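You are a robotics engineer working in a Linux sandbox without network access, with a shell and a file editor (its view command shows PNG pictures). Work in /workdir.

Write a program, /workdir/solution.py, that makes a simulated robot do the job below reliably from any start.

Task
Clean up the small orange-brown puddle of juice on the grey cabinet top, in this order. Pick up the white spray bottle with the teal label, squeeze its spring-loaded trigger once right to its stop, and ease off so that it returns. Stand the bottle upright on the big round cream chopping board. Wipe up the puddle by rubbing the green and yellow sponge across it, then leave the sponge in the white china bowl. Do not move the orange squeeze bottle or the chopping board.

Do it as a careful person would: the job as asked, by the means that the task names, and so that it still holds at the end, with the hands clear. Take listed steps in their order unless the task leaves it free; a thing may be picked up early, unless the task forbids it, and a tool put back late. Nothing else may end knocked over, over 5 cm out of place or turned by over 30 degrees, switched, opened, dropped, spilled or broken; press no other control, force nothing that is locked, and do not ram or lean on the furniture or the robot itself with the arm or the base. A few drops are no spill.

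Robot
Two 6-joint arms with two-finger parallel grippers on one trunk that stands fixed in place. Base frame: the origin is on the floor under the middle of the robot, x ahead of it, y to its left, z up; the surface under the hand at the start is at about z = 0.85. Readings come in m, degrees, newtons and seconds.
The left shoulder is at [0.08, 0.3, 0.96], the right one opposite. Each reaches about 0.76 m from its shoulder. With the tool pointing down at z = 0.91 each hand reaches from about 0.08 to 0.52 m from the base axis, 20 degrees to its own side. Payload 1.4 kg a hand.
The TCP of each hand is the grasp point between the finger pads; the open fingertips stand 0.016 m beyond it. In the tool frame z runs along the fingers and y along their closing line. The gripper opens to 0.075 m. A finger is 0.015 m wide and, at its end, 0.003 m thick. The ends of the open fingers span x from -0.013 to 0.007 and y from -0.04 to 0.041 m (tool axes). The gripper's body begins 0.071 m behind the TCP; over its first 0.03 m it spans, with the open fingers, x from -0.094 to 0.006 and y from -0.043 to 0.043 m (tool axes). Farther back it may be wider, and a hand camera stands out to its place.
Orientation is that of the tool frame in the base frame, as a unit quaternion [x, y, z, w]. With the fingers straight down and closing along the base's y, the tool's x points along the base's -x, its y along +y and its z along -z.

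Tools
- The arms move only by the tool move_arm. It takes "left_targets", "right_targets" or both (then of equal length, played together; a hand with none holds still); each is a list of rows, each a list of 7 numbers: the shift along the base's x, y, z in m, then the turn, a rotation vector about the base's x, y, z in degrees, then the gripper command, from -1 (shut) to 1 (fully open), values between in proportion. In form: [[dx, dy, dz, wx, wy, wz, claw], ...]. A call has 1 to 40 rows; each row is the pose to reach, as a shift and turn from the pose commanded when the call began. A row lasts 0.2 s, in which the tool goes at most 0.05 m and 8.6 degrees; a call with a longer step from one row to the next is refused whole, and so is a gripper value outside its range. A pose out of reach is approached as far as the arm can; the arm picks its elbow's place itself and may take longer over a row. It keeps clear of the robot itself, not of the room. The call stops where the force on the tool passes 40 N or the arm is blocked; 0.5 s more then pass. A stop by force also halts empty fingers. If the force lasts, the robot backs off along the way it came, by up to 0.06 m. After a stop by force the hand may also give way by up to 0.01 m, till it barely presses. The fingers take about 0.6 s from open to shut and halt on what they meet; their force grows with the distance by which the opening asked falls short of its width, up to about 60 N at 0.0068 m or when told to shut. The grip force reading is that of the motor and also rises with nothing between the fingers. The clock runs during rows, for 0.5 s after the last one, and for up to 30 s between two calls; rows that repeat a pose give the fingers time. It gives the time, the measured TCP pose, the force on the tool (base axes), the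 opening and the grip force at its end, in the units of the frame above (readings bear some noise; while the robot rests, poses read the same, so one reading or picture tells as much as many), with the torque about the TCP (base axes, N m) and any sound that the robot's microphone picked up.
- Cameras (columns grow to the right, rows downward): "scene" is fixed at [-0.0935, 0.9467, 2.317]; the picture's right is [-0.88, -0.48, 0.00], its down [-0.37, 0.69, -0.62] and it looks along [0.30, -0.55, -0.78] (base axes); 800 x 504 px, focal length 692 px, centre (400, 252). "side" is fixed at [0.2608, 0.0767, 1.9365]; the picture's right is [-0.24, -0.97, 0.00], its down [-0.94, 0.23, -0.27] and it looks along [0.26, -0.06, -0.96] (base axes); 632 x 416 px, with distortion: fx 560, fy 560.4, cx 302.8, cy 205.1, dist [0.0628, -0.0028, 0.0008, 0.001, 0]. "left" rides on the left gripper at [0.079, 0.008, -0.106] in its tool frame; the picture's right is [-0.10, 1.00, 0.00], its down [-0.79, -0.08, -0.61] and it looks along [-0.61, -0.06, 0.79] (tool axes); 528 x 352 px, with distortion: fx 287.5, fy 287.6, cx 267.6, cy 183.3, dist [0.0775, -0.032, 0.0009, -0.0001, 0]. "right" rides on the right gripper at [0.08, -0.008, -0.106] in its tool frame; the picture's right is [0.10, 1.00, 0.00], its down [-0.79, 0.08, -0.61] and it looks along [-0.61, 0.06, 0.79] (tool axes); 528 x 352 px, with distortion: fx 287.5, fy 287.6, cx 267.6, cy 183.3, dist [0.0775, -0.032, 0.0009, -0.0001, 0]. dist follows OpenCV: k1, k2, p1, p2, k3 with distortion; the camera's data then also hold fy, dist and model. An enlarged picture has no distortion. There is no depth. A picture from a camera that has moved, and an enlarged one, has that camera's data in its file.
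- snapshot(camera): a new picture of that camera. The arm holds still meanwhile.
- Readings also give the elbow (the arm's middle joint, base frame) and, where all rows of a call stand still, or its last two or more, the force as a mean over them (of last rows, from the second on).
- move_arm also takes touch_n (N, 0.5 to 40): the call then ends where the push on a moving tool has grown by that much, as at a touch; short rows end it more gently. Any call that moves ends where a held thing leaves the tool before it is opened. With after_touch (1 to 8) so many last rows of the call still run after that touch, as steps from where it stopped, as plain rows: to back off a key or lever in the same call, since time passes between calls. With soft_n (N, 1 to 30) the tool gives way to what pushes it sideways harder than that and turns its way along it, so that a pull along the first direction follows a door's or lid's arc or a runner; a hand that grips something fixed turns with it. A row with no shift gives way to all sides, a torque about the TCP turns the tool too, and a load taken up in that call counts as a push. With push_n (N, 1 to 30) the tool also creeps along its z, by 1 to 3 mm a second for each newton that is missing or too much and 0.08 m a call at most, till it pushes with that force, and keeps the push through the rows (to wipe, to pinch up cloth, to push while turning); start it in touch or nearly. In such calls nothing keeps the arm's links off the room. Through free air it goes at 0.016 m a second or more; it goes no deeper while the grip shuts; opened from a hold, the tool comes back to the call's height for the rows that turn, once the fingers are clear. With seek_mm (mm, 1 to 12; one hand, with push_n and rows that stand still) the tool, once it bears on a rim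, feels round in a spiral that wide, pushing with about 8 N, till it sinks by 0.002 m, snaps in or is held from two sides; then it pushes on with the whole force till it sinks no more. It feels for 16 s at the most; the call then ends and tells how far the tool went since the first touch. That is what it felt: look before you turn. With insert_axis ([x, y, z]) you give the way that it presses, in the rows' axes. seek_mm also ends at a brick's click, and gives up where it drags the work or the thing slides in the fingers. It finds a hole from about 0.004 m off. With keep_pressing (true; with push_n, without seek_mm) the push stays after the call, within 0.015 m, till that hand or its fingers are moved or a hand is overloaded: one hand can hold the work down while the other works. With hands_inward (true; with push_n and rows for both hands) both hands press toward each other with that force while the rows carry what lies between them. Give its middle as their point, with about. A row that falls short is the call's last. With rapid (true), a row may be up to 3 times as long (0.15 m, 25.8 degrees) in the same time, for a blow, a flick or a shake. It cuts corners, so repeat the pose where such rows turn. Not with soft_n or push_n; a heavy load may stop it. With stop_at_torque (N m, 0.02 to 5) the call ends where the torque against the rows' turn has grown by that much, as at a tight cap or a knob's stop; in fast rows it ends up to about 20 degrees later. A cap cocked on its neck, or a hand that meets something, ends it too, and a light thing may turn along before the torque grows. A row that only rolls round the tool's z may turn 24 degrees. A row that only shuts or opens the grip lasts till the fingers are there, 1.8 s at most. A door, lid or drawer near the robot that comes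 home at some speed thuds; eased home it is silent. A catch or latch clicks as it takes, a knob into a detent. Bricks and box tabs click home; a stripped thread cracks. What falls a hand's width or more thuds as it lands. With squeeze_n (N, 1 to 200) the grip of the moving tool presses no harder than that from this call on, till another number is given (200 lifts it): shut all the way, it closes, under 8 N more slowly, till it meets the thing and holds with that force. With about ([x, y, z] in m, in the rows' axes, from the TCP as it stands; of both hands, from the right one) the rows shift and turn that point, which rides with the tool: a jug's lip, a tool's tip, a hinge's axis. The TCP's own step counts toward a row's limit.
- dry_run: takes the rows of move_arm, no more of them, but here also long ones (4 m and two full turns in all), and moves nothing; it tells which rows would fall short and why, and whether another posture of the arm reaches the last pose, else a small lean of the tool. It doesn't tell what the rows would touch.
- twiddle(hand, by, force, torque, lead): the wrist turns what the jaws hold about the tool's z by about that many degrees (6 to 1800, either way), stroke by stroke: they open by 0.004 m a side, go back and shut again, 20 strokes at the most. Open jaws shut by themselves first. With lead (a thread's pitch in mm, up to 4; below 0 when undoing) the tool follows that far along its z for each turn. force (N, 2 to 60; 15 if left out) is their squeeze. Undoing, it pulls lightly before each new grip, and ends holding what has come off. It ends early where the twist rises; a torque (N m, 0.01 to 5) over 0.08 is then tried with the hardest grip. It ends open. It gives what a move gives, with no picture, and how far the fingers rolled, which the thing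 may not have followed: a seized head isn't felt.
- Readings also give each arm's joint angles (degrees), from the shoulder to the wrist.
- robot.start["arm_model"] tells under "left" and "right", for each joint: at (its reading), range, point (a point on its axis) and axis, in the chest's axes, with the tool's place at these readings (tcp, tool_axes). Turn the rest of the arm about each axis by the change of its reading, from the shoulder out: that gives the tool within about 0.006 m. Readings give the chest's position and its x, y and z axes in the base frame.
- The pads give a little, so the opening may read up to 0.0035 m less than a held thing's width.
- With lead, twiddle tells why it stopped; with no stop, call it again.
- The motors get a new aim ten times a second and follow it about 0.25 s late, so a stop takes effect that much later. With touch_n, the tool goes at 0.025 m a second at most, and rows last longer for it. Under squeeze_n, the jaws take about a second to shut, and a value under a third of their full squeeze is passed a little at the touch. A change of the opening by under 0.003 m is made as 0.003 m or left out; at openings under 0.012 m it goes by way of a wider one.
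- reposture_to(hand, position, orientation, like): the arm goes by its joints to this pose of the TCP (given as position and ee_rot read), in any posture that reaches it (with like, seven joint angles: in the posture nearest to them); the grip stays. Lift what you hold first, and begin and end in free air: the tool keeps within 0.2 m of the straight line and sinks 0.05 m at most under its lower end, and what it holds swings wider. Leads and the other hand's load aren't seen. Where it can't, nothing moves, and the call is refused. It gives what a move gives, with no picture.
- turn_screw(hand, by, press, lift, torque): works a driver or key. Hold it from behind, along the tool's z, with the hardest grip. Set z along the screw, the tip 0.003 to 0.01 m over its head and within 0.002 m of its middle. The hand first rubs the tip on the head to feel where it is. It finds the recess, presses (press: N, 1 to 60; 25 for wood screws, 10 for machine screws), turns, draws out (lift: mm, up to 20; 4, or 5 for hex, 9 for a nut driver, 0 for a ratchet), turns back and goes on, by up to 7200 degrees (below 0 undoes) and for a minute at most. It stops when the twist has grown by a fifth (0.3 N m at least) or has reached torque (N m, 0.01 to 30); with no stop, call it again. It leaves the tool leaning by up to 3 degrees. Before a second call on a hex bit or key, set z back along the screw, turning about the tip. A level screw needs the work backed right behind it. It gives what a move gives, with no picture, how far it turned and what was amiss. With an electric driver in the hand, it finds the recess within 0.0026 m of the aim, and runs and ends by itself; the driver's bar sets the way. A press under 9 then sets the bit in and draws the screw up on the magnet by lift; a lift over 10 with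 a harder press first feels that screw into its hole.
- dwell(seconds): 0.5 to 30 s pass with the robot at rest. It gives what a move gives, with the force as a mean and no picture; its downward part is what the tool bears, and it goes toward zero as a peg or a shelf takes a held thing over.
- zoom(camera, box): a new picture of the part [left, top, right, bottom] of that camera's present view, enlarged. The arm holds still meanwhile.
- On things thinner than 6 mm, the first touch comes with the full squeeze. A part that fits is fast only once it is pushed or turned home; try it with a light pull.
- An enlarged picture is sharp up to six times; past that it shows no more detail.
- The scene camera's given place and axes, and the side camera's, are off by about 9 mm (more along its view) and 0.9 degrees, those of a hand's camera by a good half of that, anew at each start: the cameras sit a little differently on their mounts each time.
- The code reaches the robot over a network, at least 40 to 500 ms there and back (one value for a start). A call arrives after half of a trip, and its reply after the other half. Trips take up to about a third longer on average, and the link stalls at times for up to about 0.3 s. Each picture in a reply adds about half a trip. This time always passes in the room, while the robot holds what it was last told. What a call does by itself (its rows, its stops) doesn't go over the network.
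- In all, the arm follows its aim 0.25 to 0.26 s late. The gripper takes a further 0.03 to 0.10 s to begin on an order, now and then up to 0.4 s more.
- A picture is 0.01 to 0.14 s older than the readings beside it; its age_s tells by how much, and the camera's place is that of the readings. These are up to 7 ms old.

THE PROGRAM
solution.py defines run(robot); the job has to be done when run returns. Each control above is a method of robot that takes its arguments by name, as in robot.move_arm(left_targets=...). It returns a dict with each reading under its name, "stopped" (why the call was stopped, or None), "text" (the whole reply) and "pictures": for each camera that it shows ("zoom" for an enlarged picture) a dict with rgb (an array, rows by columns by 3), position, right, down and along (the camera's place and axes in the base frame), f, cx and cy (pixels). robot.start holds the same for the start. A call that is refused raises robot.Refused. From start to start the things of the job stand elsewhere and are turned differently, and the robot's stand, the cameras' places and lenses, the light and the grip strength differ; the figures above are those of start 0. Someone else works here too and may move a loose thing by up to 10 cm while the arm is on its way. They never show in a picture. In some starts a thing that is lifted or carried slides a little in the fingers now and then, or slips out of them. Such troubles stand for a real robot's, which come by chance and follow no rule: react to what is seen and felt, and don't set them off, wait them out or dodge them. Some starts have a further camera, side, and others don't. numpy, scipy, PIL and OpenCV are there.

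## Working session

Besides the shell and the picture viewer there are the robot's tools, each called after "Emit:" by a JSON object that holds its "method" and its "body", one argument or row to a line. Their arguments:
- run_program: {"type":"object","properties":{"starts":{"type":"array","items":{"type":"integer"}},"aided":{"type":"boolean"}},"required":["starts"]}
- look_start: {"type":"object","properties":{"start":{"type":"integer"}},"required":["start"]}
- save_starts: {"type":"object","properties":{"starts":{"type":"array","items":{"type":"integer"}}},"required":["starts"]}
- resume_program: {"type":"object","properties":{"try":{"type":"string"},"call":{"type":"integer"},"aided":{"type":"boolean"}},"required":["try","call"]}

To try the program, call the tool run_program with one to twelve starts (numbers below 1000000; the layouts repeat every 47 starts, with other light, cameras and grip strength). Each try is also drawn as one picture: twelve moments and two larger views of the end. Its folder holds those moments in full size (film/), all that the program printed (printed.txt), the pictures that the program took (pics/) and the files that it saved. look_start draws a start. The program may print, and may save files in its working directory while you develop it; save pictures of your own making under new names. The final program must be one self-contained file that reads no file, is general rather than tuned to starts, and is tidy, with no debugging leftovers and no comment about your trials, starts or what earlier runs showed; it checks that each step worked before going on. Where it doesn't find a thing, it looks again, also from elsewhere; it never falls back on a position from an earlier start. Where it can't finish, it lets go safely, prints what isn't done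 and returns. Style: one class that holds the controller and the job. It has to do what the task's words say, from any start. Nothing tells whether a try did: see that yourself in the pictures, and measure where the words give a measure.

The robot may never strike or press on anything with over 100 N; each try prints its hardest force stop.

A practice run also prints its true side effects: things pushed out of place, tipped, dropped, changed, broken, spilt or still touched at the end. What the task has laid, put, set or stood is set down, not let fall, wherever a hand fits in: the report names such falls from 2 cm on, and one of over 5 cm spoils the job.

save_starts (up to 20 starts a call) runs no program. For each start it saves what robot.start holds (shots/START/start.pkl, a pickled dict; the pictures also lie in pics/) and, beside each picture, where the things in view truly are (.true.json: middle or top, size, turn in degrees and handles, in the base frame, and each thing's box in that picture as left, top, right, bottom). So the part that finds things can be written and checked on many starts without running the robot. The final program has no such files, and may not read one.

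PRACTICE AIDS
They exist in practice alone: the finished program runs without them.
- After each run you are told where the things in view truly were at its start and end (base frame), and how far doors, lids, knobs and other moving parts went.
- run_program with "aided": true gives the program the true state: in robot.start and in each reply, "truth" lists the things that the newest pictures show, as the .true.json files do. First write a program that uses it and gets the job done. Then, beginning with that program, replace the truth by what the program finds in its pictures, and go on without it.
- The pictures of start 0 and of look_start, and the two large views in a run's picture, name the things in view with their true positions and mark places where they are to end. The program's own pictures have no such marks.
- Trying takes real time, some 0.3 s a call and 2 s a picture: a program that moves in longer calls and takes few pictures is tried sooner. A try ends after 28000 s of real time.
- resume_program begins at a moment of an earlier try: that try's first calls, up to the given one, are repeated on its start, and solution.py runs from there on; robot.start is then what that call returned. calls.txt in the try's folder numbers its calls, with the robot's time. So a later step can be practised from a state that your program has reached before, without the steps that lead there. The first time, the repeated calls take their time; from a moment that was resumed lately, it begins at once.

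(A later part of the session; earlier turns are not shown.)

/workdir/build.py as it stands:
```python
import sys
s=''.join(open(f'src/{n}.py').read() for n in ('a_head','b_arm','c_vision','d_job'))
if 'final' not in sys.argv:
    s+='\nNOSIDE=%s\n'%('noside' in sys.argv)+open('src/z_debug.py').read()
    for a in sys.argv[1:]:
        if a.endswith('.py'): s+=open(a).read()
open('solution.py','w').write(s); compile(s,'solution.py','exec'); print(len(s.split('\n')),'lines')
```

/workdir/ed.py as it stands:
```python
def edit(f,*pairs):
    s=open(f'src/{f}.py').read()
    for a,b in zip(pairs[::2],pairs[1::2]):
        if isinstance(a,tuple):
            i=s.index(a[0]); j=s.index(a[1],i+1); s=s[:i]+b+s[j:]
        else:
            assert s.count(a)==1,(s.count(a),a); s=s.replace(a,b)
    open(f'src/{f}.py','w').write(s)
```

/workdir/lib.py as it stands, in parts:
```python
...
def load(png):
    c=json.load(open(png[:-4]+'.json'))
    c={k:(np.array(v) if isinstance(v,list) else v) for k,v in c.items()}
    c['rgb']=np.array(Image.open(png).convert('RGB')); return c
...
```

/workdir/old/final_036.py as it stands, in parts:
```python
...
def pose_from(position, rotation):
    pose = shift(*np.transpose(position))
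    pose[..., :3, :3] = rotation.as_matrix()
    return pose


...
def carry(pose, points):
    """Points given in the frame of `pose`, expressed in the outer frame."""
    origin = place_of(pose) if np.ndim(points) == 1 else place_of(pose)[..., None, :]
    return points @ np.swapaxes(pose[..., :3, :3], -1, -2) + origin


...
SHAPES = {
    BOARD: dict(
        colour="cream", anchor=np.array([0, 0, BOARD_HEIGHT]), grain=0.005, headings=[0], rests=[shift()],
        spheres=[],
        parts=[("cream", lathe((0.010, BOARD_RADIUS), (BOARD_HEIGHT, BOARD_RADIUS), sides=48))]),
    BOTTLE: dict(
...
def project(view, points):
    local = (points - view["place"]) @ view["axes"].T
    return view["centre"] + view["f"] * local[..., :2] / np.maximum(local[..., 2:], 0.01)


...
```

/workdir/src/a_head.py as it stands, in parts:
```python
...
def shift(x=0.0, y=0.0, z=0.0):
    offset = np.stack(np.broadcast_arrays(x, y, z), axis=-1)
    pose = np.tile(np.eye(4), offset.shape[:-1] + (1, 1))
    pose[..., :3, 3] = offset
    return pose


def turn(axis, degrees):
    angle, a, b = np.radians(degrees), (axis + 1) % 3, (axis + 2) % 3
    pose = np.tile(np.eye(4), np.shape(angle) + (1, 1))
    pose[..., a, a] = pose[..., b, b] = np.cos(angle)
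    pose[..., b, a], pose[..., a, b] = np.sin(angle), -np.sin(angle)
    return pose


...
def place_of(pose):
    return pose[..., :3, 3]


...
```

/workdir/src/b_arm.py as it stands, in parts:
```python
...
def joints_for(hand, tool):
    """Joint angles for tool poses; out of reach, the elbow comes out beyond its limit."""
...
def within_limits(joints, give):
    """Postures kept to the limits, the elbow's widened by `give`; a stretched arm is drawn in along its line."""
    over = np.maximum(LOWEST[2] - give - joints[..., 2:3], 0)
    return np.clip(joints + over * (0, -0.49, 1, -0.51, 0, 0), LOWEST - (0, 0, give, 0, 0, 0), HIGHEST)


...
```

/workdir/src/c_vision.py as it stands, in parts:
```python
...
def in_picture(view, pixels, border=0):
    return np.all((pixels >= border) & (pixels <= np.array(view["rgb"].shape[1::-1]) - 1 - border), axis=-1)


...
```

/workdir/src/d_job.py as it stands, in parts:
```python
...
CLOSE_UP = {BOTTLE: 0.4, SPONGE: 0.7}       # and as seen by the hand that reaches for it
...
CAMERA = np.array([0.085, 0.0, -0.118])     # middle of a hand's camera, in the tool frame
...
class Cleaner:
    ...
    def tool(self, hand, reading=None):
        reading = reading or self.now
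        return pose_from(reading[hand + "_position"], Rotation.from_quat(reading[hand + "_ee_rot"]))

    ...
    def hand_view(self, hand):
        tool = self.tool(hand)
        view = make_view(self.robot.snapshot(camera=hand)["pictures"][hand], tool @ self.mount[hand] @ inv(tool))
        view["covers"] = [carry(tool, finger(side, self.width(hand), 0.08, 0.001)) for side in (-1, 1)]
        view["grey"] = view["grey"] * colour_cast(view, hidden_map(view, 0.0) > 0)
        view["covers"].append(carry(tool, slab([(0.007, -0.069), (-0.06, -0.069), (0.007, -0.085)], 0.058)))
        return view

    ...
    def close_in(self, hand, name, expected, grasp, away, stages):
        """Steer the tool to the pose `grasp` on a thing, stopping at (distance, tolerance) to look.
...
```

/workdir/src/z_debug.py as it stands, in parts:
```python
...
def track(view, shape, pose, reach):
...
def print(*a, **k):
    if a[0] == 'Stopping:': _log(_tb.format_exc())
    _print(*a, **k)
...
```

View /workdir/runs/036_start99/film.png

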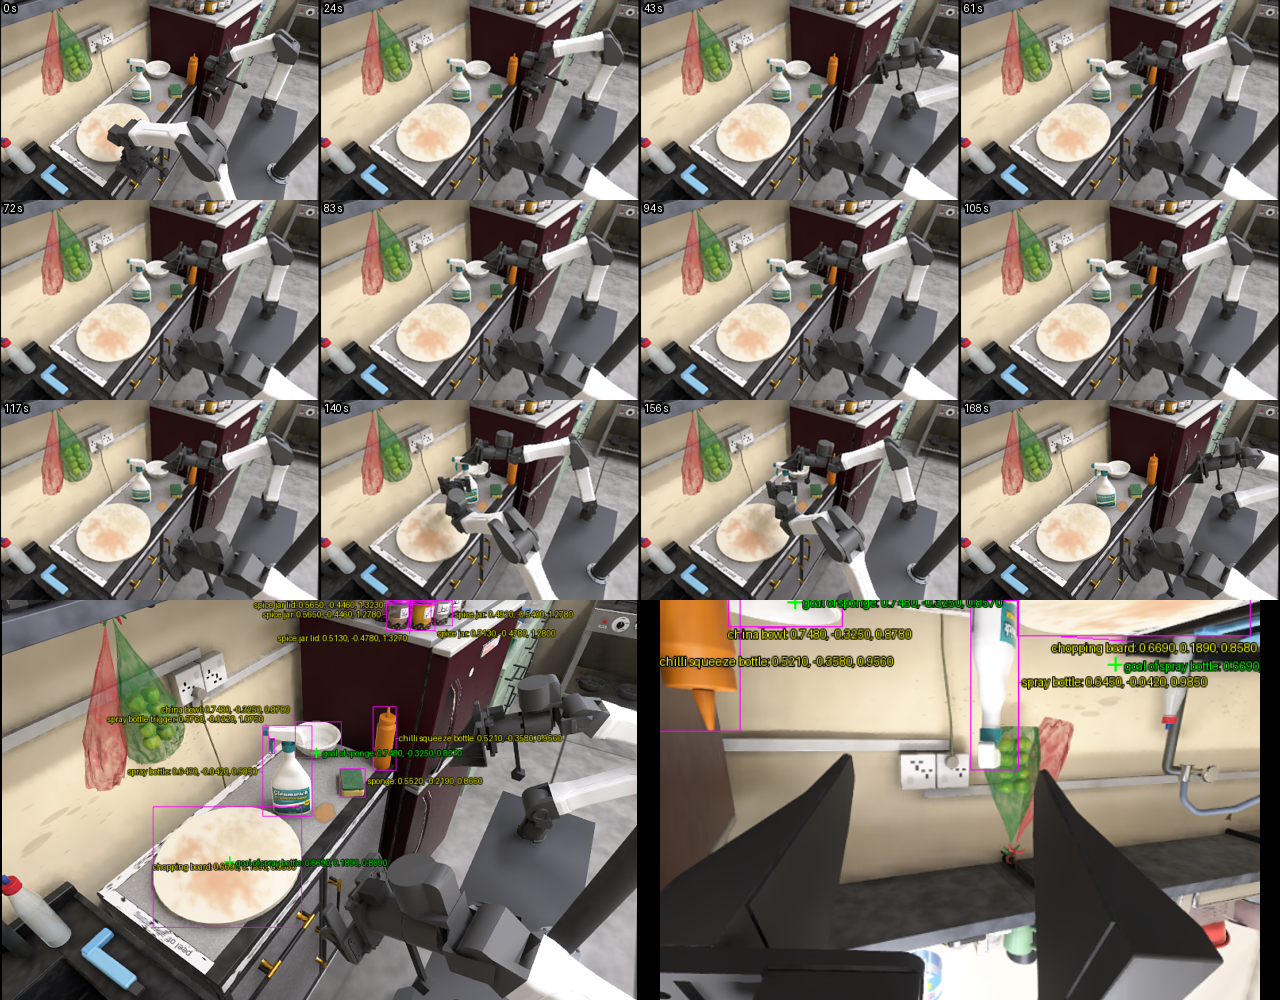

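```bash
cd /workdir && python - <<'E'
import cv2,numpy as np
p='runs/036_start99/pics/'
ims=[cv2.imread(p+n+'_right.png') for n in ('021','023','032','113')]
cv2.imwrite('v/a.png',np.vstack([np.hstack(ims[:2]),np.hstack(ims[2:])]))
E
cat runs/036_start99/pics/032_right.json; cat src/c_vision.py
```

```text
{"position": [0.4943, -0.1602, 1.0092], "right": [-0.3909, 0.9154, -0.0966], "down": [-0.6395, -0.1946, 0.7437], "along": [0.662, 0.3526, 0.6614], "f": 287.5, "cx": 267.6, "cy": 183.3, "fy": 287.6, "dist": [0.0775, -0.032, 0.0009, -0.0001, 0], "model": "radial", "age_s": 0.029}# ---------------------------------------------------------------- shapes of the things

def circle(radius, count):
    angle = np.linspace(0, 2 * np.pi, count, endpoint=False)
    return radius * np.column_stack([np.cos(angle), np.sin(angle)])


def lathe(*rings, sides=24, power=1.0):
    """Vertices of a convex solid from rings (z, half length[, half width])."""
    unit = np.sign(circle(1, sides)) * np.abs(circle(1, sides)) ** power
    return np.vstack([np.column_stack([unit * (r[1], r[-1]), np.full(sides, r[0])]) for r in rings])


def disc(middle, radius):
    """Points spread evenly over a level disc."""
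    return middle + lathe(*((0.0, radius * np.sqrt(share)) for share in (0.1, 0.3, 0.5, 0.7, 0.9)))


def slab(profile, half_width):
    """Vertices of a convex solid from its outline (x, z)."""
    return np.array([(x, y, z) for x, z in profile for y in (-half_width, half_width)])


def pad(half_length, half_width, half_height, corner):
    """Vertices of a box with rounded upright edges."""
    post = lathe((-half_height, corner), (half_height, corner), sides=12)
    return np.vstack([post + (a * (half_length - corner), b * (half_width - corner), 0)
                      for a, b in product((-1, 1), repeat=2)])


def finger(side, opening, length, margin=0.0):
    """Vertices of the end of one wedge-shaped finger in the tool frame."""
    return np.array([(x, side * (opening / 2 + y), 0.016 + margin - back) for back in (0.0, length)
                     for x in (0.006 + margin, -0.006 - back - margin)
                     for y in (-margin, 0.003 + 0.24 * back + margin)])


# Each shape lists convex parts with their colours, the colour whose outline is fitted, the point
# by which it is placed in a picture, the size of a pixel and the headings for a search, the poses
# in which it rests on a surface and spheres (x, y, z, radius) that cover it.
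BOTTLE, SPONGE, SAUCE, BOWL, BOARD = "spray bottle", "sponge", "squeeze bottle", "bowl", "board"
SHAPES = {
    BOARD: dict(
        colour="cream", anchor=np.array([0, 0, BOARD_HEIGHT]), grain=0.005, headings=[0], rests=[shift()],
        spheres=[],
        parts=[("cream", lathe((0.010, BOARD_RADIUS), (BOARD_HEIGHT, BOARD_RADIUS), sides=48))]),
    BOTTLE: dict(
        colour="teal", anchor=np.array([0, 0, 0.22]), grain=0.002, headings=range(0, 360, 15), rests=[shift()],
        spheres=[(x, 0, z, 0.031) for x in (-0.023, 0.023) for z in (0.03, 0.07, 0.11)]
        + [(0, 0, 0.155, 0.028), (0, 0, 0.2, 0.018), (0, 0, 0.226, 0.016)]
        + [(0.04, 0, 0.218, 0.012), (-0.028, 0, 0.24, 0.012)]
        + [(x, 0, 0.254, 0.016) for x in (-0.022, 0.0, 0.022, 0.043)],
        parts=[("", lathe((0.0, 0.052, 0.029), (0.112, 0.052, 0.029), power=0.7)),
               ("white", lathe((0.112, 0.052, 0.029), (0.135, 0.044, 0.025), (0.185, 0.014, 0.0135))),
               ("white", lathe((0.185, 0.013), (0.212, 0.013))),
               ("teal", lathe((0.212, 0.016), (0.229, 0.016))),
               ("teal", lathe((0.229, 0.0105), (0.241, 0.0105))),
               ("white", slab([(-0.018, 0.240), (0.011, 0.241), (0.011, 0.268), (-0.020, 0.267)], 0.012)),
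               ("white", slab([(0.011, 0.241), (0.044, 0.251), (0.044, 0.268), (0.011, 0.268)], 0.012)),
               ("white", slab([(-0.018, 0.240), (-0.020, 0.267), (-0.029, 0.262), (-0.038, 0.235),
                               (-0.034, 0.231)], 0.012)),
               ("teal", slab([(0.045, 0.252), (0.058, 0.252), (0.058, 0.266), (0.045, 0.266)], 0.008)),
               ("teal", slab([(0.031, 0.247), (0.039, 0.250), (0.0445, 0.224), (0.037, 0.224)], 0.0065)),
               ("teal", slab([(0.037, 0.224), (0.0445, 0.224), (0.042, 0.204), (0.037, 0.204)], 0.0065))]),
    SAUCE: dict(
        colour="orange", anchor=np.array([0, 0, 0.09]), grain=0.003, headings=[0], rests=[shift()],
        spheres=[(0, 0, z, 0.029) for z in np.linspace(0.028, 0.153, 6)] + [(0, 0, 0.2, 0.012)],
        parts=[("orange", lathe((0.003, 0.026), (0.150, 0.026), (0.176, 0.022))),
               ("orange", lathe((0.176, 0.008), (0.211, 0.003)))]),
    SPONGE: dict(
        colour="sponge", anchor=np.zeros(3), grain=0.003, headings=range(0, 180, 15), rests=[shift(z=0.016)],
        spheres=[(x, y, 0, 0.018) for x in (-0.031, 0, 0.031) for y in (-0.015, 0.015)],
        parts=[("sponge", pad(0.046, 0.031, 0.015, 0.007))]),
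    BOWL: dict(
        colour="pale", anchor=np.array([0, 0, BOWL_HEIGHT]), grain=0.004, headings=[0], rests=[shift()],
        spheres=[(x, y, 0.044, 0.013) for x, y in circle(0.07, 20)]
        + [(x, y, 0.012, 0.018) for x, y in circle(0.04, 6)],
        parts=[("pale", lathe((0.051, BOWL_RADIUS), (BOWL_HEIGHT, BOWL_RADIUS), sides=32))]),
}

# Two edges of an open finger, as its camera sees them: (x, y, z) in the tool frame.
FINGER_EDGES = [
    [(-0.0048, 0.0375, 0.0144), (-0.0162, 0.0375, 0.0024), (-0.0235, 0.0375, -0.0076), (-0.0313, 0.0375, -0.0196)],
    [(0.006, 0.0395, 0.0144), (0.006, 0.0434, -0.0076), (0.006, 0.0475, -0.0196), (0.006, 0.0545, -0.0356)]]


def levelled(shape, pose, level):
    """The nearest pose in which a thing rests on a surface at this height."""
    rest = max(shape["rests"], key=lambda candidate: candidate[2, :3] @ pose[2, :3])
    offset, anchor = carry(rest, shape["anchor"]), carry(pose, shape["anchor"])
    return shift(*anchor[:2], level) @ turn(Z, heading_of(pose @ inv(rest))) @ shift(*-offset[:2]) @ rest


def spheres_of(name, pose):
    spheres = np.reshape(SHAPES[name]["spheres"], (-1, 4))
    return np.column_stack([carry(pose, spheres[:, :3]), spheres[:, 3]])


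# ---------------------------------------------------------------- pictures

def make_view(picture, correction):
    """A picture without lens distortion, with its pinhole camera moved by the pose `correction`."""
    rgb, f = np.ascontiguousarray(picture["rgb"]), float(picture["f"])
    centre = np.array([picture["cx"], picture["cy"]]) - 0.5
    if picture.get("dist") is not None:
        lens = np.array([[f, 0, centre[0]], [0, picture.get("fy", f), centre[1]], [0, 0, 1]])
        square = np.array([[f, 0, centre[0]], [0, f, centre[1]], [0, 0, 1]])
        maps = cv2.initUndistortRectifyMap(lens, np.asarray(picture["dist"], float), None, square,
                                           rgb.shape[1::-1], cv2.CV_32FC1)
        rgb = cv2.remap(rgb, *maps, cv2.INTER_LINEAR, borderMode=cv2.BORDER_REPLICATE)
    axes = np.array([picture["right"], picture["down"], picture["along"]], float) @ correction[:3, :3].T
    return dict(rgb=rgb, f=f, centre=centre, place=carry(correction, np.array(picture["position"], float)),
                axes=axes, grey=np.full(3, 140.0), arms=[], screens=np.zeros((0, 4)), covers=[], maps={})


def depth(view, points):
    return (points - view["place"]) @ view["axes"][2]


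def project(view, points):
    local = (points - view["place"]) @ view["axes"].T
    return view["centre"] + view["f"] * local[..., :2] / np.maximum(local[..., 2:], 0.01)


def sight(view, pixels):
    """Directions through pixels, scaled to unit depth."""
    return (pixels - view["centre"]) / view["f"] @ view["axes"][:2] + view["axes"][2]


def on_level(view, pixels, height):
    rays = sight(view, pixels)
    return view["place"] + rays * (height - view["place"][2]) / np.minimum(rays[..., 2:], -1e-3)


def in_picture(view, pixels, border=0):
    return np.all((pixels >= border) & (pixels <= np.array(view["rgb"].shape[1::-1]) - 1 - border), axis=-1)


def sample(image, pixels, order=1):
    return map_coordinates(image, [pixels[..., 1], pixels[..., 0]], order=order, mode="nearest")


def surface_grid(xs, ys, step):
    x, y = np.meshgrid(np.arange(*xs, step), np.arange(*ys, step), indexing="ij")
    return np.stack([x, y, np.full_like(x, TOP)], axis=-1)


def top_colour(view):
    """The colour in which this camera sees the grey top: the commonest dull colour there."""
    pixels = project(view, surface_grid((0.53, 0.72), (-0.30, -0.03), 0.003)).reshape(-1, 2)
    pixels = pixels[in_picture(view, pixels)].astype(int)
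    colours = cv2.blur(view["rgb"], (3, 3))[pixels[:, 1], pixels[:, 0]].astype(float)
    colours = colours[(np.ptp(colours, axis=1) < 0.3 * colours.max(axis=1)) & (colours.mean(axis=1) > 70)]
    if len(colours) < 1000:
        return view["grey"]
    level = np.log(colours.mean(axis=1))
    near = np.abs(level - np.percentile(level, np.arange(15, 56, 3))[:, None]) < 0.07
    return colours[near[near.sum(axis=1).argmax()]].mean(axis=0)


def colour_cast(view, neutral):
    """The tint that the picture gives to pixels of colourless things."""
    colours = view["rgb"][neutral] + 1.0
    colours = colours[colours.mean(axis=1) >= np.median(colours.mean(axis=1))]
    return np.median(colours / colours.mean(axis=1, keepdims=True), axis=0)


def colour_map(view, colour):
    """How well each pixel matches a named colour, from 0 to 1."""
    if colour not in view["maps"]:
        balanced = cv2.GaussianBlur((view["rgb"] / view["grey"]).astype(np.float32), (0, 0), 0.7)
        hue, saturation, value = cv2.split(cv2.cvtColor(balanced, cv2.COLOR_RGB2HSV))
        vivid = saturation * value / (value + 0.06)
        warmth = (balanced[..., 0] - balanced[..., 2]) / (value + 0.06)

        def hues(a, b, c, d):
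            return ramp(hue, a, b) * ramp(hue, d, c)

        view["maps"][colour] = {
            "teal": lambda: hues(150, 163, 200, 212) * ramp(vivid, 0.1, 0.34),
            "white": lambda: ramp(value, 0.55, 0.9) * ramp(vivid, 0.3, 0.18),
            "sponge": lambda: np.maximum(hues(34, 40, 100, 110) * ramp(vivid, 0.2, 0.45),
                                         hues(70, 90, 158, 170) * ramp(vivid, 0.055, 0.19)),
            "orange": lambda: hues(8, 14, 36, 42) * ramp(vivid, 0.5, 0.7),
            "juice": lambda: hues(8, 16, 38, 44) * ramp(vivid, 0.06, 0.36) * ramp(value, 0.4, 0.6),
            "grey": lambda: ramp(value, 0.4, 0.6) * ramp(value, 1.5, 1.25) * ramp(vivid, 0.16, 0.08),
            "pale": lambda: ramp(value, 0.75, 1.45) * ramp(vivid, 0.3, 0.15),
            "cream": lambda: ramp(value, 0.85, 1.45) * ramp(warmth, -0.02, 0.08),
        }[colour]().astype(np.float32)
    return view["maps"][colour]


def fill_hull(image, pixels, value):
    corners = np.round(np.clip(pixels, -4000, 4000) * 8).astype(np.int32)
    cv2.fillConvexPoly(image, cv2.convexHull(corners), int(value), shift=3)


def hidden_map(view, distance):
    """Pixels in which things at this depth are covered by the robot or by other things."""
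    hidden = np.zeros(view["rgb"].shape[:2], np.uint8)
    centres, radii = view["screens"][:, :3], view["screens"][:, 3]
    for pixel, z, radius in zip(project(view, centres), depth(view, centres), radii):
        if 3 * radius < z < distance and np.abs(pixel).max() < 1e4:
            cv2.circle(hidden, (int(pixel[0]), int(pixel[1])), int(view["f"] * radius / z), 1, -1)
    for solid in view["covers"]:
        fill_hull(hidden, project(view, solid), 1)
    return hidden


def hidden_share(view, middle, radius):
    """How much of a level disc is covered or lies outside the picture."""
    pixels = project(view, disc(middle, radius))
    return np.mean((sample(hidden_map(view, depth(view, middle)), pixels, 0) > 0) | ~in_picture(view, pixels))


def paint(view, parts, pose, size, corner=0.0, scale=1.0):
    """Picture that holds the number (from 1) of the foremost part in each pixel."""
    image = np.zeros(size, np.uint8)
    solids = [carry(pose, points) for _, points in parts]
    for index in np.argsort([-norm(solid.mean(axis=0) - view["place"]) for solid in solids]):
        fill_hull(image, (project(view, solids[index]) - corner) * scale, index + 1)
    return image


def slide(view, shape, poses, reach):
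    """Slide the shape, drawn in each pose, over the picture; gives (score, pose, anchor pixel).

    All poses share the place of the anchor. The score is 1 for a perfect match.
    """
    anchor = carry(poses[0], shape["anchor"])
    middle, distance = project(view, anchor), depth(view, anchor)
    if distance < 0.05:
        return []
    colours = np.array([""] + [colour for colour, _ in shape["parts"]])
    extent = max(norm(points - shape["anchor"], axis=1).max()
                 for colour, points in shape["parts"] if colour == shape["colour"])
    half, play = int(1.25 * extent / shape["grain"]) + 5, int(reach / shape["grain"])
    scale = distance / view["f"] / shape["grain"]
    steps = np.arange(-half - play, half + play + 1) / scale
    pixels = middle + np.stack(np.meshgrid(steps, steps), axis=-1)
    seen = in_picture(view, pixels).astype(np.float32)
    main = sample(colour_map(view, shape["colour"]), pixels) * seen
    if main.sum() < 20:
        return []
    seen *= 1 - sample(hidden_map(view, distance), pixels, 0)
    white = sample(colour_map(view, "white"), pixels)

    def mean_under(image, mask):
        mask = mask.astype(np.float32)
        known = cv2.matchTemplate(seen, mask, cv2.TM_CCORR)
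        return cv2.matchTemplate(image * seen, mask, cv2.TM_CCORR) / (0.9 * known + 0.1 * mask.sum() + 1)

    found = []
    for pose in poses:
        drawn = paint(view, shape["parts"], pose, (2 * half + 1,) * 2, middle - half / scale, scale)
        inside = (colours == shape["colour"])[drawn].astype(np.uint8)
        around = cv2.dilate(inside, np.ones((9, 9), np.uint8)) - inside
        score = mean_under(main, inside) + mean_under(1 - main, around) - 1
        if "white" in colours and not view["covers"]:
            score -= 0.5 * mean_under(1 - white, (colours == "white")[drawn])
        row, column = np.unravel_index(score.argmax(), score.shape)
        found.append((float(score[row, column]), pose, middle + (np.array([column, row]) - play) / scale))
    return found


def outline(view, shape, pose):
    """Points (in the shape's frame) on the visible border of its colour, and their normals in the picture."""
    points, normals, owners = [], [], []
    spacing = max(1.5, 0.6 * shape["grain"] * view["f"] / depth(view, carry(pose, shape["anchor"])))
    for index, (_, vertices) in enumerate(shape["parts"]):
        pixels = np.clip(project(view, carry(pose, vertices)), -2000, 2000)
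        hull = cv2.convexHull(pixels.astype(np.float32), returnPoints=False)[:, 0]
        following = np.roll(hull, -1)
        edges = pixels[following] - pixels[hull]
        lengths = norm(edges, axis=1) + 1e-9
        ends = np.cumsum(lengths)
        along = np.arange(spacing / 2, ends[-1], spacing)
        edge = np.searchsorted(ends, along)
        share = ((ends[edge] - along) / lengths[edge])[:, None]
        points.append(share * vertices[hull[edge]] + (1 - share) * vertices[following[edge]])
        normals.append(edges[edge][:, ::-1] * (1, -1) / lengths[edge, None])
        owners.append(np.full(len(edge), index + 1))
    points, normals, owners = np.vstack(points), np.vstack(normals), np.concatenate(owners)
    pixels = project(view, carry(pose, points))
    drawn = paint(view, shape["parts"], pose, view["rgb"].shape[:2])
    same = np.array([False] + [colour == shape["colour"] for colour, _ in shape["parts"]])
    keep = (in_picture(view, pixels, 10) & (sample(drawn, pixels - 1.5 * normals, 0) == owners)
            & (same[sample(drawn, pixels + 2.5 * normals, 0)] != same[owners]))
    return points[keep], np.where(same[owners, None], normals, -normals)[keep]


def edge_offsets(image, pixels, normals, reach, unit):
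    """How far along each normal the image drops most steeply, and how clear that edge is."""
    offsets = np.linspace(-1, 1, 33) * (reach + 0.5) * unit
    profile = sample(image, pixels[:, None] + offsets[:, None] * normals[:, None])
    span = max(1, round(0.4 * unit / (offsets[1] - offsets[0])))
    offsets = offsets[span:-span]
    drop = np.maximum(profile[:, :-2 * span] - profile[:, 2 * span:], 0)
    peak = (drop * (1 - 0.4 * np.abs(offsets) / offsets[-1])).argmax(axis=1)
    mass = drop ** 2 * (np.abs(np.arange(len(offsets)) - peak[:, None]) <= 2 * span)
    return mass @ offsets / (mass.sum(axis=1) + 1e-9), ramp(drop.max(axis=1), 0.06, 0.3)


def fit_outline(view, shape, pose, spread):
    """Pull the shape's outline onto the colour edges; gives the share that fits and the pose.

    `spread` tells how far the pose may be off: along x, y, z, then about them.
    """
    image, anchor = colour_map(view, shape["colour"]), shape["anchor"]
    spread = np.r_[spread[:3], np.radians(spread[3:])]
    hidden = hidden_map(view, depth(view, carry(pose, anchor)))
    total, agreed = np.zeros(6), 0.0
    for reach in (4, 3, 2, 1.5, 1, 1, 0.75):
        middle = carry(pose, anchor)
        if depth(view, middle) < 0.05:
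            return 0.0, pose
        unit = max(2.0, shape["grain"] * view["f"] / depth(view, middle))
        points, normals = outline(view, shape, pose)
        points = carry(pose, points)
        pixels = project(view, points)
        free = sample(hidden, pixels, 0) == 0
        points, normals, pixels = points[free], normals[free], pixels[free]
        if len(points) < 12:
            return 0.0, pose
        miss, strength = edge_offsets(image, pixels, normals, reach, unit)
        weight = strength / (1 + (miss / (0.4 * reach * unit)) ** 2) ** 2 / (0.6 * unit) ** 2
        moves = list(np.eye(3)) + [np.cross(axis, points - middle) for axis in np.eye(3)]
        slope = np.column_stack([((project(view, points + 1e-5 * move) - pixels) * normals).sum(axis=1) / 1e-5
                                 for move in moves])
        change = np.linalg.solve(slope.T * weight @ slope + np.diag(spread ** -2.0),
                                 slope.T @ (weight * miss) - total / spread ** 2)
        total += change
        pose = pose_from(middle + change[:3], Rotation.from_rotvec(change[3:])) @ shift(*-middle) @ pose
        agreed = float(np.mean((strength > 0.3) & (np.abs(miss) < 0.5 * unit)))
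    return agreed, pose


def best_fit(view, shape, guesses, spread):
    """(score, pose) of the guess that matches the picture best once its outline is fitted."""
    best = 0.0, None
    for guess in guesses:
        agreed, pose = fit_outline(view, shape, guess, spread)
        for score, _, _ in slide(view, shape, [pose], 0.0):
            if (score + agreed) / 2 > best[0]:
                best = (score + agreed) / 2, pose
    return best


def search(view, shape, level, near=None):
    """Best (score, pose) of a thing that rests at this height, anywhere or near a point."""
    spots = surface_grid(*AREA, 0.14).reshape(-1, 3) + (0.07, 0.01, 0) if near is None else [near]
    matches = []
    for rest, spot in product(shape["rests"], spots):
        offset = carry(rest, shape["anchor"])
        anchor = np.r_[spot[:2], level + offset[2]]
        poses = shift(*anchor) @ turn(Z, np.array(shape["headings"])) @ shift(*-offset) @ rest
        for score, pose, pixel in slide(view, shape, poses, 0.1 if near is None else 0.03):
            place = on_level(view, pixel, anchor[2])
            if all(low < value < high for value, (low, high) in zip(place, AREA)):
                matches.append((score, shift(*place - anchor) @ pose))
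    guesses = []
    for _, guess in sorted(matches, key=lambda match: -match[0])[:40]:
        if not any(np.all(np.less(apart(guess, other), (0.02, 25))) for other in guesses):
            guesses.append(guess)
    score, pose = best_fit(view, shape, guesses[:5], [0.02, 0.02, 0.006, 0.5, 0.5, 20])
    if pose is None:
        return score, pose
    pixel, pose = project(view, carry(pose, shape["anchor"])), levelled(shape, pose, level)
    anchor = carry(pose, shape["anchor"])
    return score, shift(*on_level(view, pixel, anchor[2]) - anchor) @ pose


def track(view, shape, pose, reach):
    """Best (score, pose) of a thing that is close to the camera and within `reach` of a pose."""
    anchor, guesses = carry(pose, shape["anchor"]), []
    ray = (anchor - view["place"]) / norm(anchor - view["place"])
    for step in np.array([0.0, -0.6, 0.6]) * reach:
        for _, _, pixel in slide(view, shape, [shift(*step * ray) @ pose], reach):
            place = view["place"] + sight(view, pixel) * depth(view, anchor + step * ray)
            guesses.append(shift(*place - anchor) @ pose)
    return best_fit(view, shape, guesses, [0.02, 0.02, 0.02, 2, 2, 4])


def finger_shift(view):
    """Best (score, shift) that lays the open fingers on the edges in a view, given in the tool frame."""
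    ends = np.array([pair for edge in FINGER_EDGES for pair in zip(edge, edge[1:])])
    ends = np.vstack([ends, ends * (1, -1, 1)])
    points = np.linspace(ends[:, 0], ends[:, 1], 10, endpoint=False)
    along = np.diff(project(view, ends), axis=1)[:, 0]
    along /= norm(along, axis=1, keepdims=True)
    best = np.zeros(3)
    for step, count, blur in ((0.0012, 13, 1.8), (0.0003, 7, 1.0)):
        grid = np.column_stack(combinations(*[np.arange(-count, count + 1)] * 3))
        shifts = best + grid * (step, step, 2 * step) @ view["axes"]
        down, right = np.gradient(np.log(cv2.GaussianBlur(view["rgb"].mean(axis=2), (0, 0), blur) + 20))
        pixels, steepness = project(view, points + shifts[:, None, None]), np.hypot(down, right) + 0.04
        across = sample(right / steepness, pixels) * along[:, 1] - sample(down / steepness, pixels) * along[:, 0]
        scores = (across ** 2).mean(axis=(1, 2))
        best = shifts[scores.argmax()]
    return scores.max(), best


def juice_on_top(view, grid):
    """Strength of the juice colour at points of the top, and which of them are in sight."""
    pixels = project(view, grid)
    seen = in_picture(view, pixels) & (sample(hidden_map(view, np.inf), pixels, 0) == 0)
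    return sample(colour_map(view, "juice"), pixels) * seen, seen


def find_puddle(view, board):
    """Best (score, points) of a roundish patch of juice with the grey top around it."""
    grid = surface_grid(*AREA, 0.003)
    juice, seen = juice_on_top(view, grid)
    seen &= norm(grid - place_of(board), axis=-1) > BOARD_RADIUS + 0.005
    grey = sample(colour_map(view, "grey"), project(view, grid)) * seen
    wet = cv2.morphologyEx(((juice > 0.4) & seen).astype(np.uint8), cv2.MORPH_CLOSE, np.ones((3, 3), np.uint8))
    count, labels, stats, _ = cv2.connectedComponentsWithStats(wet)
    best = 0.0, None
    for label in range(1, count):
        if not 60 < stats[label, cv2.CC_STAT_AREA] < 1500:
            continue
        patch = (labels == label).astype(np.uint8)
        ring = cv2.dilate(patch, np.ones((11, 11), np.uint8)) > cv2.dilate(patch, np.ones((5, 5), np.uint8))
        narrow, wide = np.sqrt(np.abs(np.linalg.eigvalsh(np.cov(grid[patch > 0][:, :2].T))))
        score = grey[ring].mean() * ramp(narrow / wide, 0.1, 0.5) * ramp(patch.sum(), 0, 150)
        if score > best[0]:
            best = float(score), grid[patch > 0]
    return best
```

View /workdir/v/a.png

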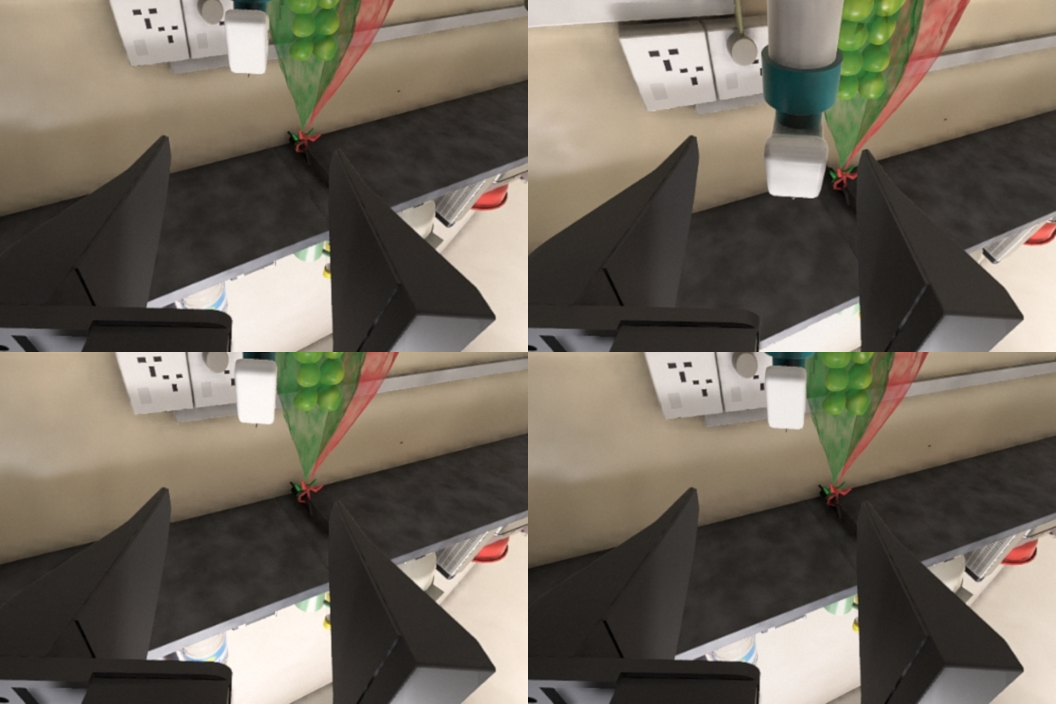

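```bash
cd /workdir; cat > t8.py <<'E'
import re,glob,pickle
import numpy as np
exec(open('old/final_036.py').read())
o=[];allr=[]
for f in sorted(glob.glob('runs/0[123]*/log.txt')):
    if f<'runs/015': continue
    first=True
    for l in open(f):
        m=re.match(r' *(\d+) +< sight_of (\w+) (spray bottle|sponge) = <(\S+) (\S+) (\S+) o (\S+) (\S+) (\S+)>',l)
        if not m: continue
        try: v=pickle.load(open(f[:-7]+'fit_%03d.pkl'%int(m[1]),'rb'))[0]
        except Exception: continue
        P=pose_from(np.array(m.group(4,5,6),float),Rotation.from_euler('ZYX',np.array(m.group(7,8,9),float),degrees=True))
        px=project(v,carry(P,SHAPES[m[3]]['anchor']))
        (o if first else allr).append((int(px[1]),int(px[0]),f[5:16],m[3][:3],m[1])); first=False
print([x[0] for x in sorted(o)]); print(sorted(o)[:4]); print(sorted(allr)[:8]); print(min(x[1] for x in o+allr),max(x[1] for x in o+allr),max(x[0] for x in o+allr))
E
python t8.py; grep -n -B6 -A6 reposture runs/036_start96/calls.txt | awk '{printf "%s %s %s | ",$1,$2,$4}'; grep -n "reach_for\|sight_of" sim.py src/y_*.py
```

```text
[-11, -7, -7, 3, 6, 8, 11, 12, 15, 16, 20, 21, 27, 27, 34, 35, 35, 36, 36, 36, 37, 38, 38, 38, 41, 45, 46, 48, 49, 51, 51, 55, 56, 58, 59, 59, 61, 61, 61, 62, 62, 63, 63, 64, 65, 67, 69, 73, 73, 74, 74, 76, 93, 100, 104, 110]
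[(-11, 245, '021_start5/', 'spr', '16'), (-7, 230, '019_start52', 'spr', '40'), (-7, 267, '022_start5/', 'spr', '14'), (3, 250, '017_start57', 'spr', '14')]
[(0, 259, '021_start5/', 'spr', '36'), (19, 272, '020_start56', 'spo', '50'), (20, 313, '020_start61', 'spo', '54'), (24, 259, '020_start73', 'spr', '30'), (28, 293, '021_start54', 'spr', '28'), (29, 269, '015_start15', 'spr', '33'), (30, 290, '020_start54', 'spr', '28'), (35, 270, '035_start91', 'spr', '20')]
211 319 207
21-21 48.5 move_arm | 22-22 48.6 snapshot | 23-23 50.1 move_arm | 24-24 53.1 move_arm | 25-25 53.2 snapshot | 26-26 54.9 move_arm | 27:27 55.7 reposture_to | 28-28 59.1 move_arm | 29-29 59.1 snapshot | 30-30 61.9 move_arm | 31-31 61.9 snapshot | 32-32 62.9 move_arm | 33-33 63.0 snapshot | sim.py:49:    def sight_of(s,hand,name,expected,reach): return expected
```

```bash
cd /workdir && python - <<'E'
from ed import edit
edit('d_job',
'''        score, pose = track(self.hand_view(hand), SHAPES[name], expected, reach)
        return pose if score > CLOSE_UP[name] else None
''','''        view, shape = self.hand_view(hand), SHAPES[name]
        score, pose = track(view, shape, expected, reach)
        clear = score > CLOSE_UP[name] and in_picture(view, project(view, carry(pose, shape["anchor"])), 10)
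        return pose if clear else None

    def facing(self, tool, name):
        """The tool pose, dipped about the hand's camera until that has a thing well within its picture."""
        camera = tool @ shift(*CAMERA)
        below, _, ahead = carry(inv(camera) @ self.things[name], SHAPES[name]["anchor"])
        return camera @ turn(Y, max(0.0, LOWEST_SIGHT + np.degrees(np.arctan2(below, ahead)))) @ shift(*-CAMERA)

    def variety(self, count):
        """Random costs that grow with each failed reach, so that the next one comes from elsewhere."""
        return 0.4 * min(self.misses, 4) * self.random.random(count)
''',
'''        ready = joints_for(hand, planned @ grasp @ shift(*standoff * away))
''','''        ready = within_limits(joints_for(hand, self.facing(planned @ grasp @ shift(*standoff * away), name)), 0)
''',
'''        seen = self.close_in(hand, name, planned, grasp, away, stages)
        if seen is None:
''','''        seen = self.close_in(hand, name, planned, grasp, away, stages)
        self.misses = self.misses + 1 if seen is None else 0
        if seen is None:
''',
'''HEAD = shift(0.002''','''LOWEST_SIGHT = 20                           # how far above the tool's z that camera likes to see a thing
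HEAD = shift(0.002''',
'''        self.right_edge = place_of(self.tool("right"))''','''        self.misses = 0                                                 # reaches that have failed in a row
        self.right_edge = place_of(self.tool("right"))''',
'''        reach = 0.705 - 0.0035 * pitch
''','''        cost += self.variety(len(cost))
        reach = 0.705 - 0.0035 * pitch
''',
'''        cost += (along / 0.02) ** 2 + steep / 2
''','''        cost += (along / 0.02) ** 2 + steep / 2 + self.variety(len(cost))
''',
'''        for _ in range(14):
            if hand is None:''','''        for _ in range(18):
            if hand is None:''')
E
grep -n "facing" src/d_job.py; sed -i 's/def facing(self/def looking_at(self/; s/self\.facing(/self.looking_at(/' src/d_job.py; awk 'length>120' src/d_job.py; python build.py; cat sim.py | head -80
```

```text
428:    def facing(self, tool, name):
468:        ready = within_limits(joints_for(hand, self.facing(planned @ grasp @ shift(*standoff * away), name)), 0)
570:        facing = 0 if in_tool[Z, X] > 0 else 180
571:        poses = shift(xs, ys, height) @ turn(Z, headings + facing)
610:        facing = 0 if self.held[hand][1][Z, X] > 0 else 180
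611:        pinch = self.trigger @ pointing(facing - side * 90, -15) @ shift(z=-0.005)
1667 lines
"""Kinematic harness: perfect perception and tracking. usage: sim.py [move] [v] starts"""
exec(open('tv.py').read().split("if __name__")[0])
exec(open('src/d_job.py').read())
import traceback
VERB='v' in sys.argv; MOVE='move' in sys.argv
RAD={BOARD:.178,BOWL:.079,SAUCE:.027,SPONGE:.047,BOTTLE:.05}
def world(s):
    d=pickle.load(open(f'shots/{s%30}/start.pkl','rb')); th=truth(s%30); things={n:tpose(n,th[NM[n]]) for n in SHAPES}
    dr=np.array(th['cabinet drawer']['centre']); g=surface_grid((-.04,.04),(-.04,.04),.003).reshape(-1,3)
    pud=g[np.hypot(g[:,0]/.03,g[:,1]/.036)<1]+(dr[0]-.038,dr[1]-.314,0); what=''
    if s>=30:
        r=np.random.default_rng(s)
        for _ in range(999):
            n=[BOTTLE,SPONGE,BOWL,BOTTLE,SPONGE][r.integers(5)]; a=r.uniform(0,6.28); p=shift(*r.uniform(.04,.1)*np.array([np.cos(a),np.sin(a)]))@things[n]@turn(Z,r.uniform(-25,25))
            x,y=place_of(p)[:2]-dr[:2]
            if -.12+RAD[n]<x<.28-RAD[n] and y>-.63+RAD[n] and all(norm((place_of(p)-place_of(q))[:2])>RAD[n]+RAD[k]+.01 for k,q in things.items() if k!=n) and norm(place_of(p)[:2]-pud.mean(0)[:2])>.035+RAD[n]:
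                what=f'{n} {np.round(place_of(p)[:2],2)}'; things[n]=p; break
    return d,things,pud,dr,what
class Fake:
    class Refused(Exception): pass
class Sim(Cleaner):
    def __init__(s,st):
        d,s.W,s.P,s.dr,s.what=world(st); r=Fake(); r.start=d; super().__init__(r); s.now=dict(d,text='',stopped=None); s.ev=[]; s.gap=(1,''); s.phase=''; s.wiped=np.zeros(len(s.P),bool)
    def send(s,hand,poses,**o):
        s.command[hand]=poses[-1]; T=s.aimed(hand); s.now[hand+'_position']=place_of(T); s.now[hand+'_ee_rot']=rotation_of(T).as_quat(); s.now['text']=''
        if s.opening[hand]>0: s.now[hand+"_grip_width"]=max(s.opening[hand],.051*(OTHER[hand] in s.held))
        elif hand not in s.held:
            s.now[hand+'_grip_width']=.05 if OTHER[hand] in s.held else .024 if o.get('squeeze_n',0)>100 else .037
        return True
    def follow(s,hand,path,*a,**o):
        path=np.array(path); c,r=s.body(hand,path)
        for n in (SAUCE,BOWL):
            sp=spheres_of(n,s.W[n]); g=sphere_gap(arm_spheres(hand,path,s.width(hand)) if n==BOWL else (c,r),(sp[:,:3],sp[:,3])).min()+(.01 if n==BOWL else 0)
            if s.phase: s.gap=min(s.gap,(g,n[:3]+'@'+s.phase))
        if hand in s.held and s.held[hand][0]==SPONGE:
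            for p in tool_pose(hand,path)@s.held[hand][1]:
                q=np.abs(carry(inv(p),s.P)); s.wiped|=(q[:,0]<.04)&(q[:,1]<.02)&(q[:,2]<.0165)
        return super().follow(hand,path,*a,**o)
    def survey(s,views):
        s.things=dict(s.W)
    def fixed_view(s,*a): return None
    def overview(s,*a): return None
    def calibrate(s,h): pass
    def look(s,*names):
        for n in names: s.note(n,s.W[n])
        return []
    def locate_bottle(s): s.look(*SHAPES)
    def locate_puddle(s): s.puddle=s.P
    def sight_of(s,hand,name,expected,reach): return expected
    def trigger_is_back(s,*a): return True
    def release(s,hand,*a):
        n=s.held.get(hand,[None])[0]; super().release(hand,*a)
        if n: s.W[n]=s.things[n]
    def juice_left(s): return s.P[~s.wiped] if (~s.wiped).sum()>3 else s.P[:0]
    def sponge_is_in_bowl(s): return norm((place_of(s.W[SPONGE])-place_of(s.W[BOWL]))[:2])<.04
def wrap(n,tag):
    f=getattr(Cleaner,n)
    def w(s,*a,**k):
        if tag: s.phase=tag; s.ev.append(tag+(a[0][0] if isinstance(a[0],str) else ''))
        r=f(s,*a,**k)
        if n=='sponge_grasps' and r[1] is not None: s.ev.append('(%.1f p%.0f)'%(r[0],np.degrees(np.arcsin(-r[1][2,2]))))
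        if n=='head_grasps': s.ev.append('(%.1f)'%r[0])
        return r
    setattr(Sim,n,w)
for n,t in dict(pick_bottle='PB',squeeze_trigger='SQ',stand_on_board='ST',pick_sponge='PS',wipe='W',put_in_bowl='IB',sponge_grasps='',head_grasps='',move_sponge='MS').items():
    if hasattr(Cleaner,n): wrap(n,t)
if __name__=='__main__':
  _p=print
  for st in [k for a in sys.argv[1:] if a[0].isdigit() for k in (range(*map(int,a.split(':'))) if ':' in a else [int(a)])]:
    s=Sim(st); out=[]; print=lambda *a: out.append(' '.join(map(str,a))); t0=time.time()
    try: s.work()
    except Exception: out.append(traceback.format_exc()[-500:])
    off=norm((place_of(s.W[BOTTLE])-place_of(s.W[BOARD]))[:2])
    if 'q' not in sys.argv or s.to_do or s.gap[0]<.008: _p(st,s.what,' '.join(s.ev),'gap %.3f %s'%s.gap,'off %.2f'%off,'%.0fs'%(time.time()-t0),'' if not s.to_do else 'FAIL '+out[0],flush=True)
```

```bash
cd /workdir && (timeout 550 python sim.py q 0:15 30:36 > v/s1.txt & timeout 550 python sim.py q 15:30 36:42 > v/s2.txt; wait); cat v/s1.txt v/s2.txt
```

```text
(no output)
```

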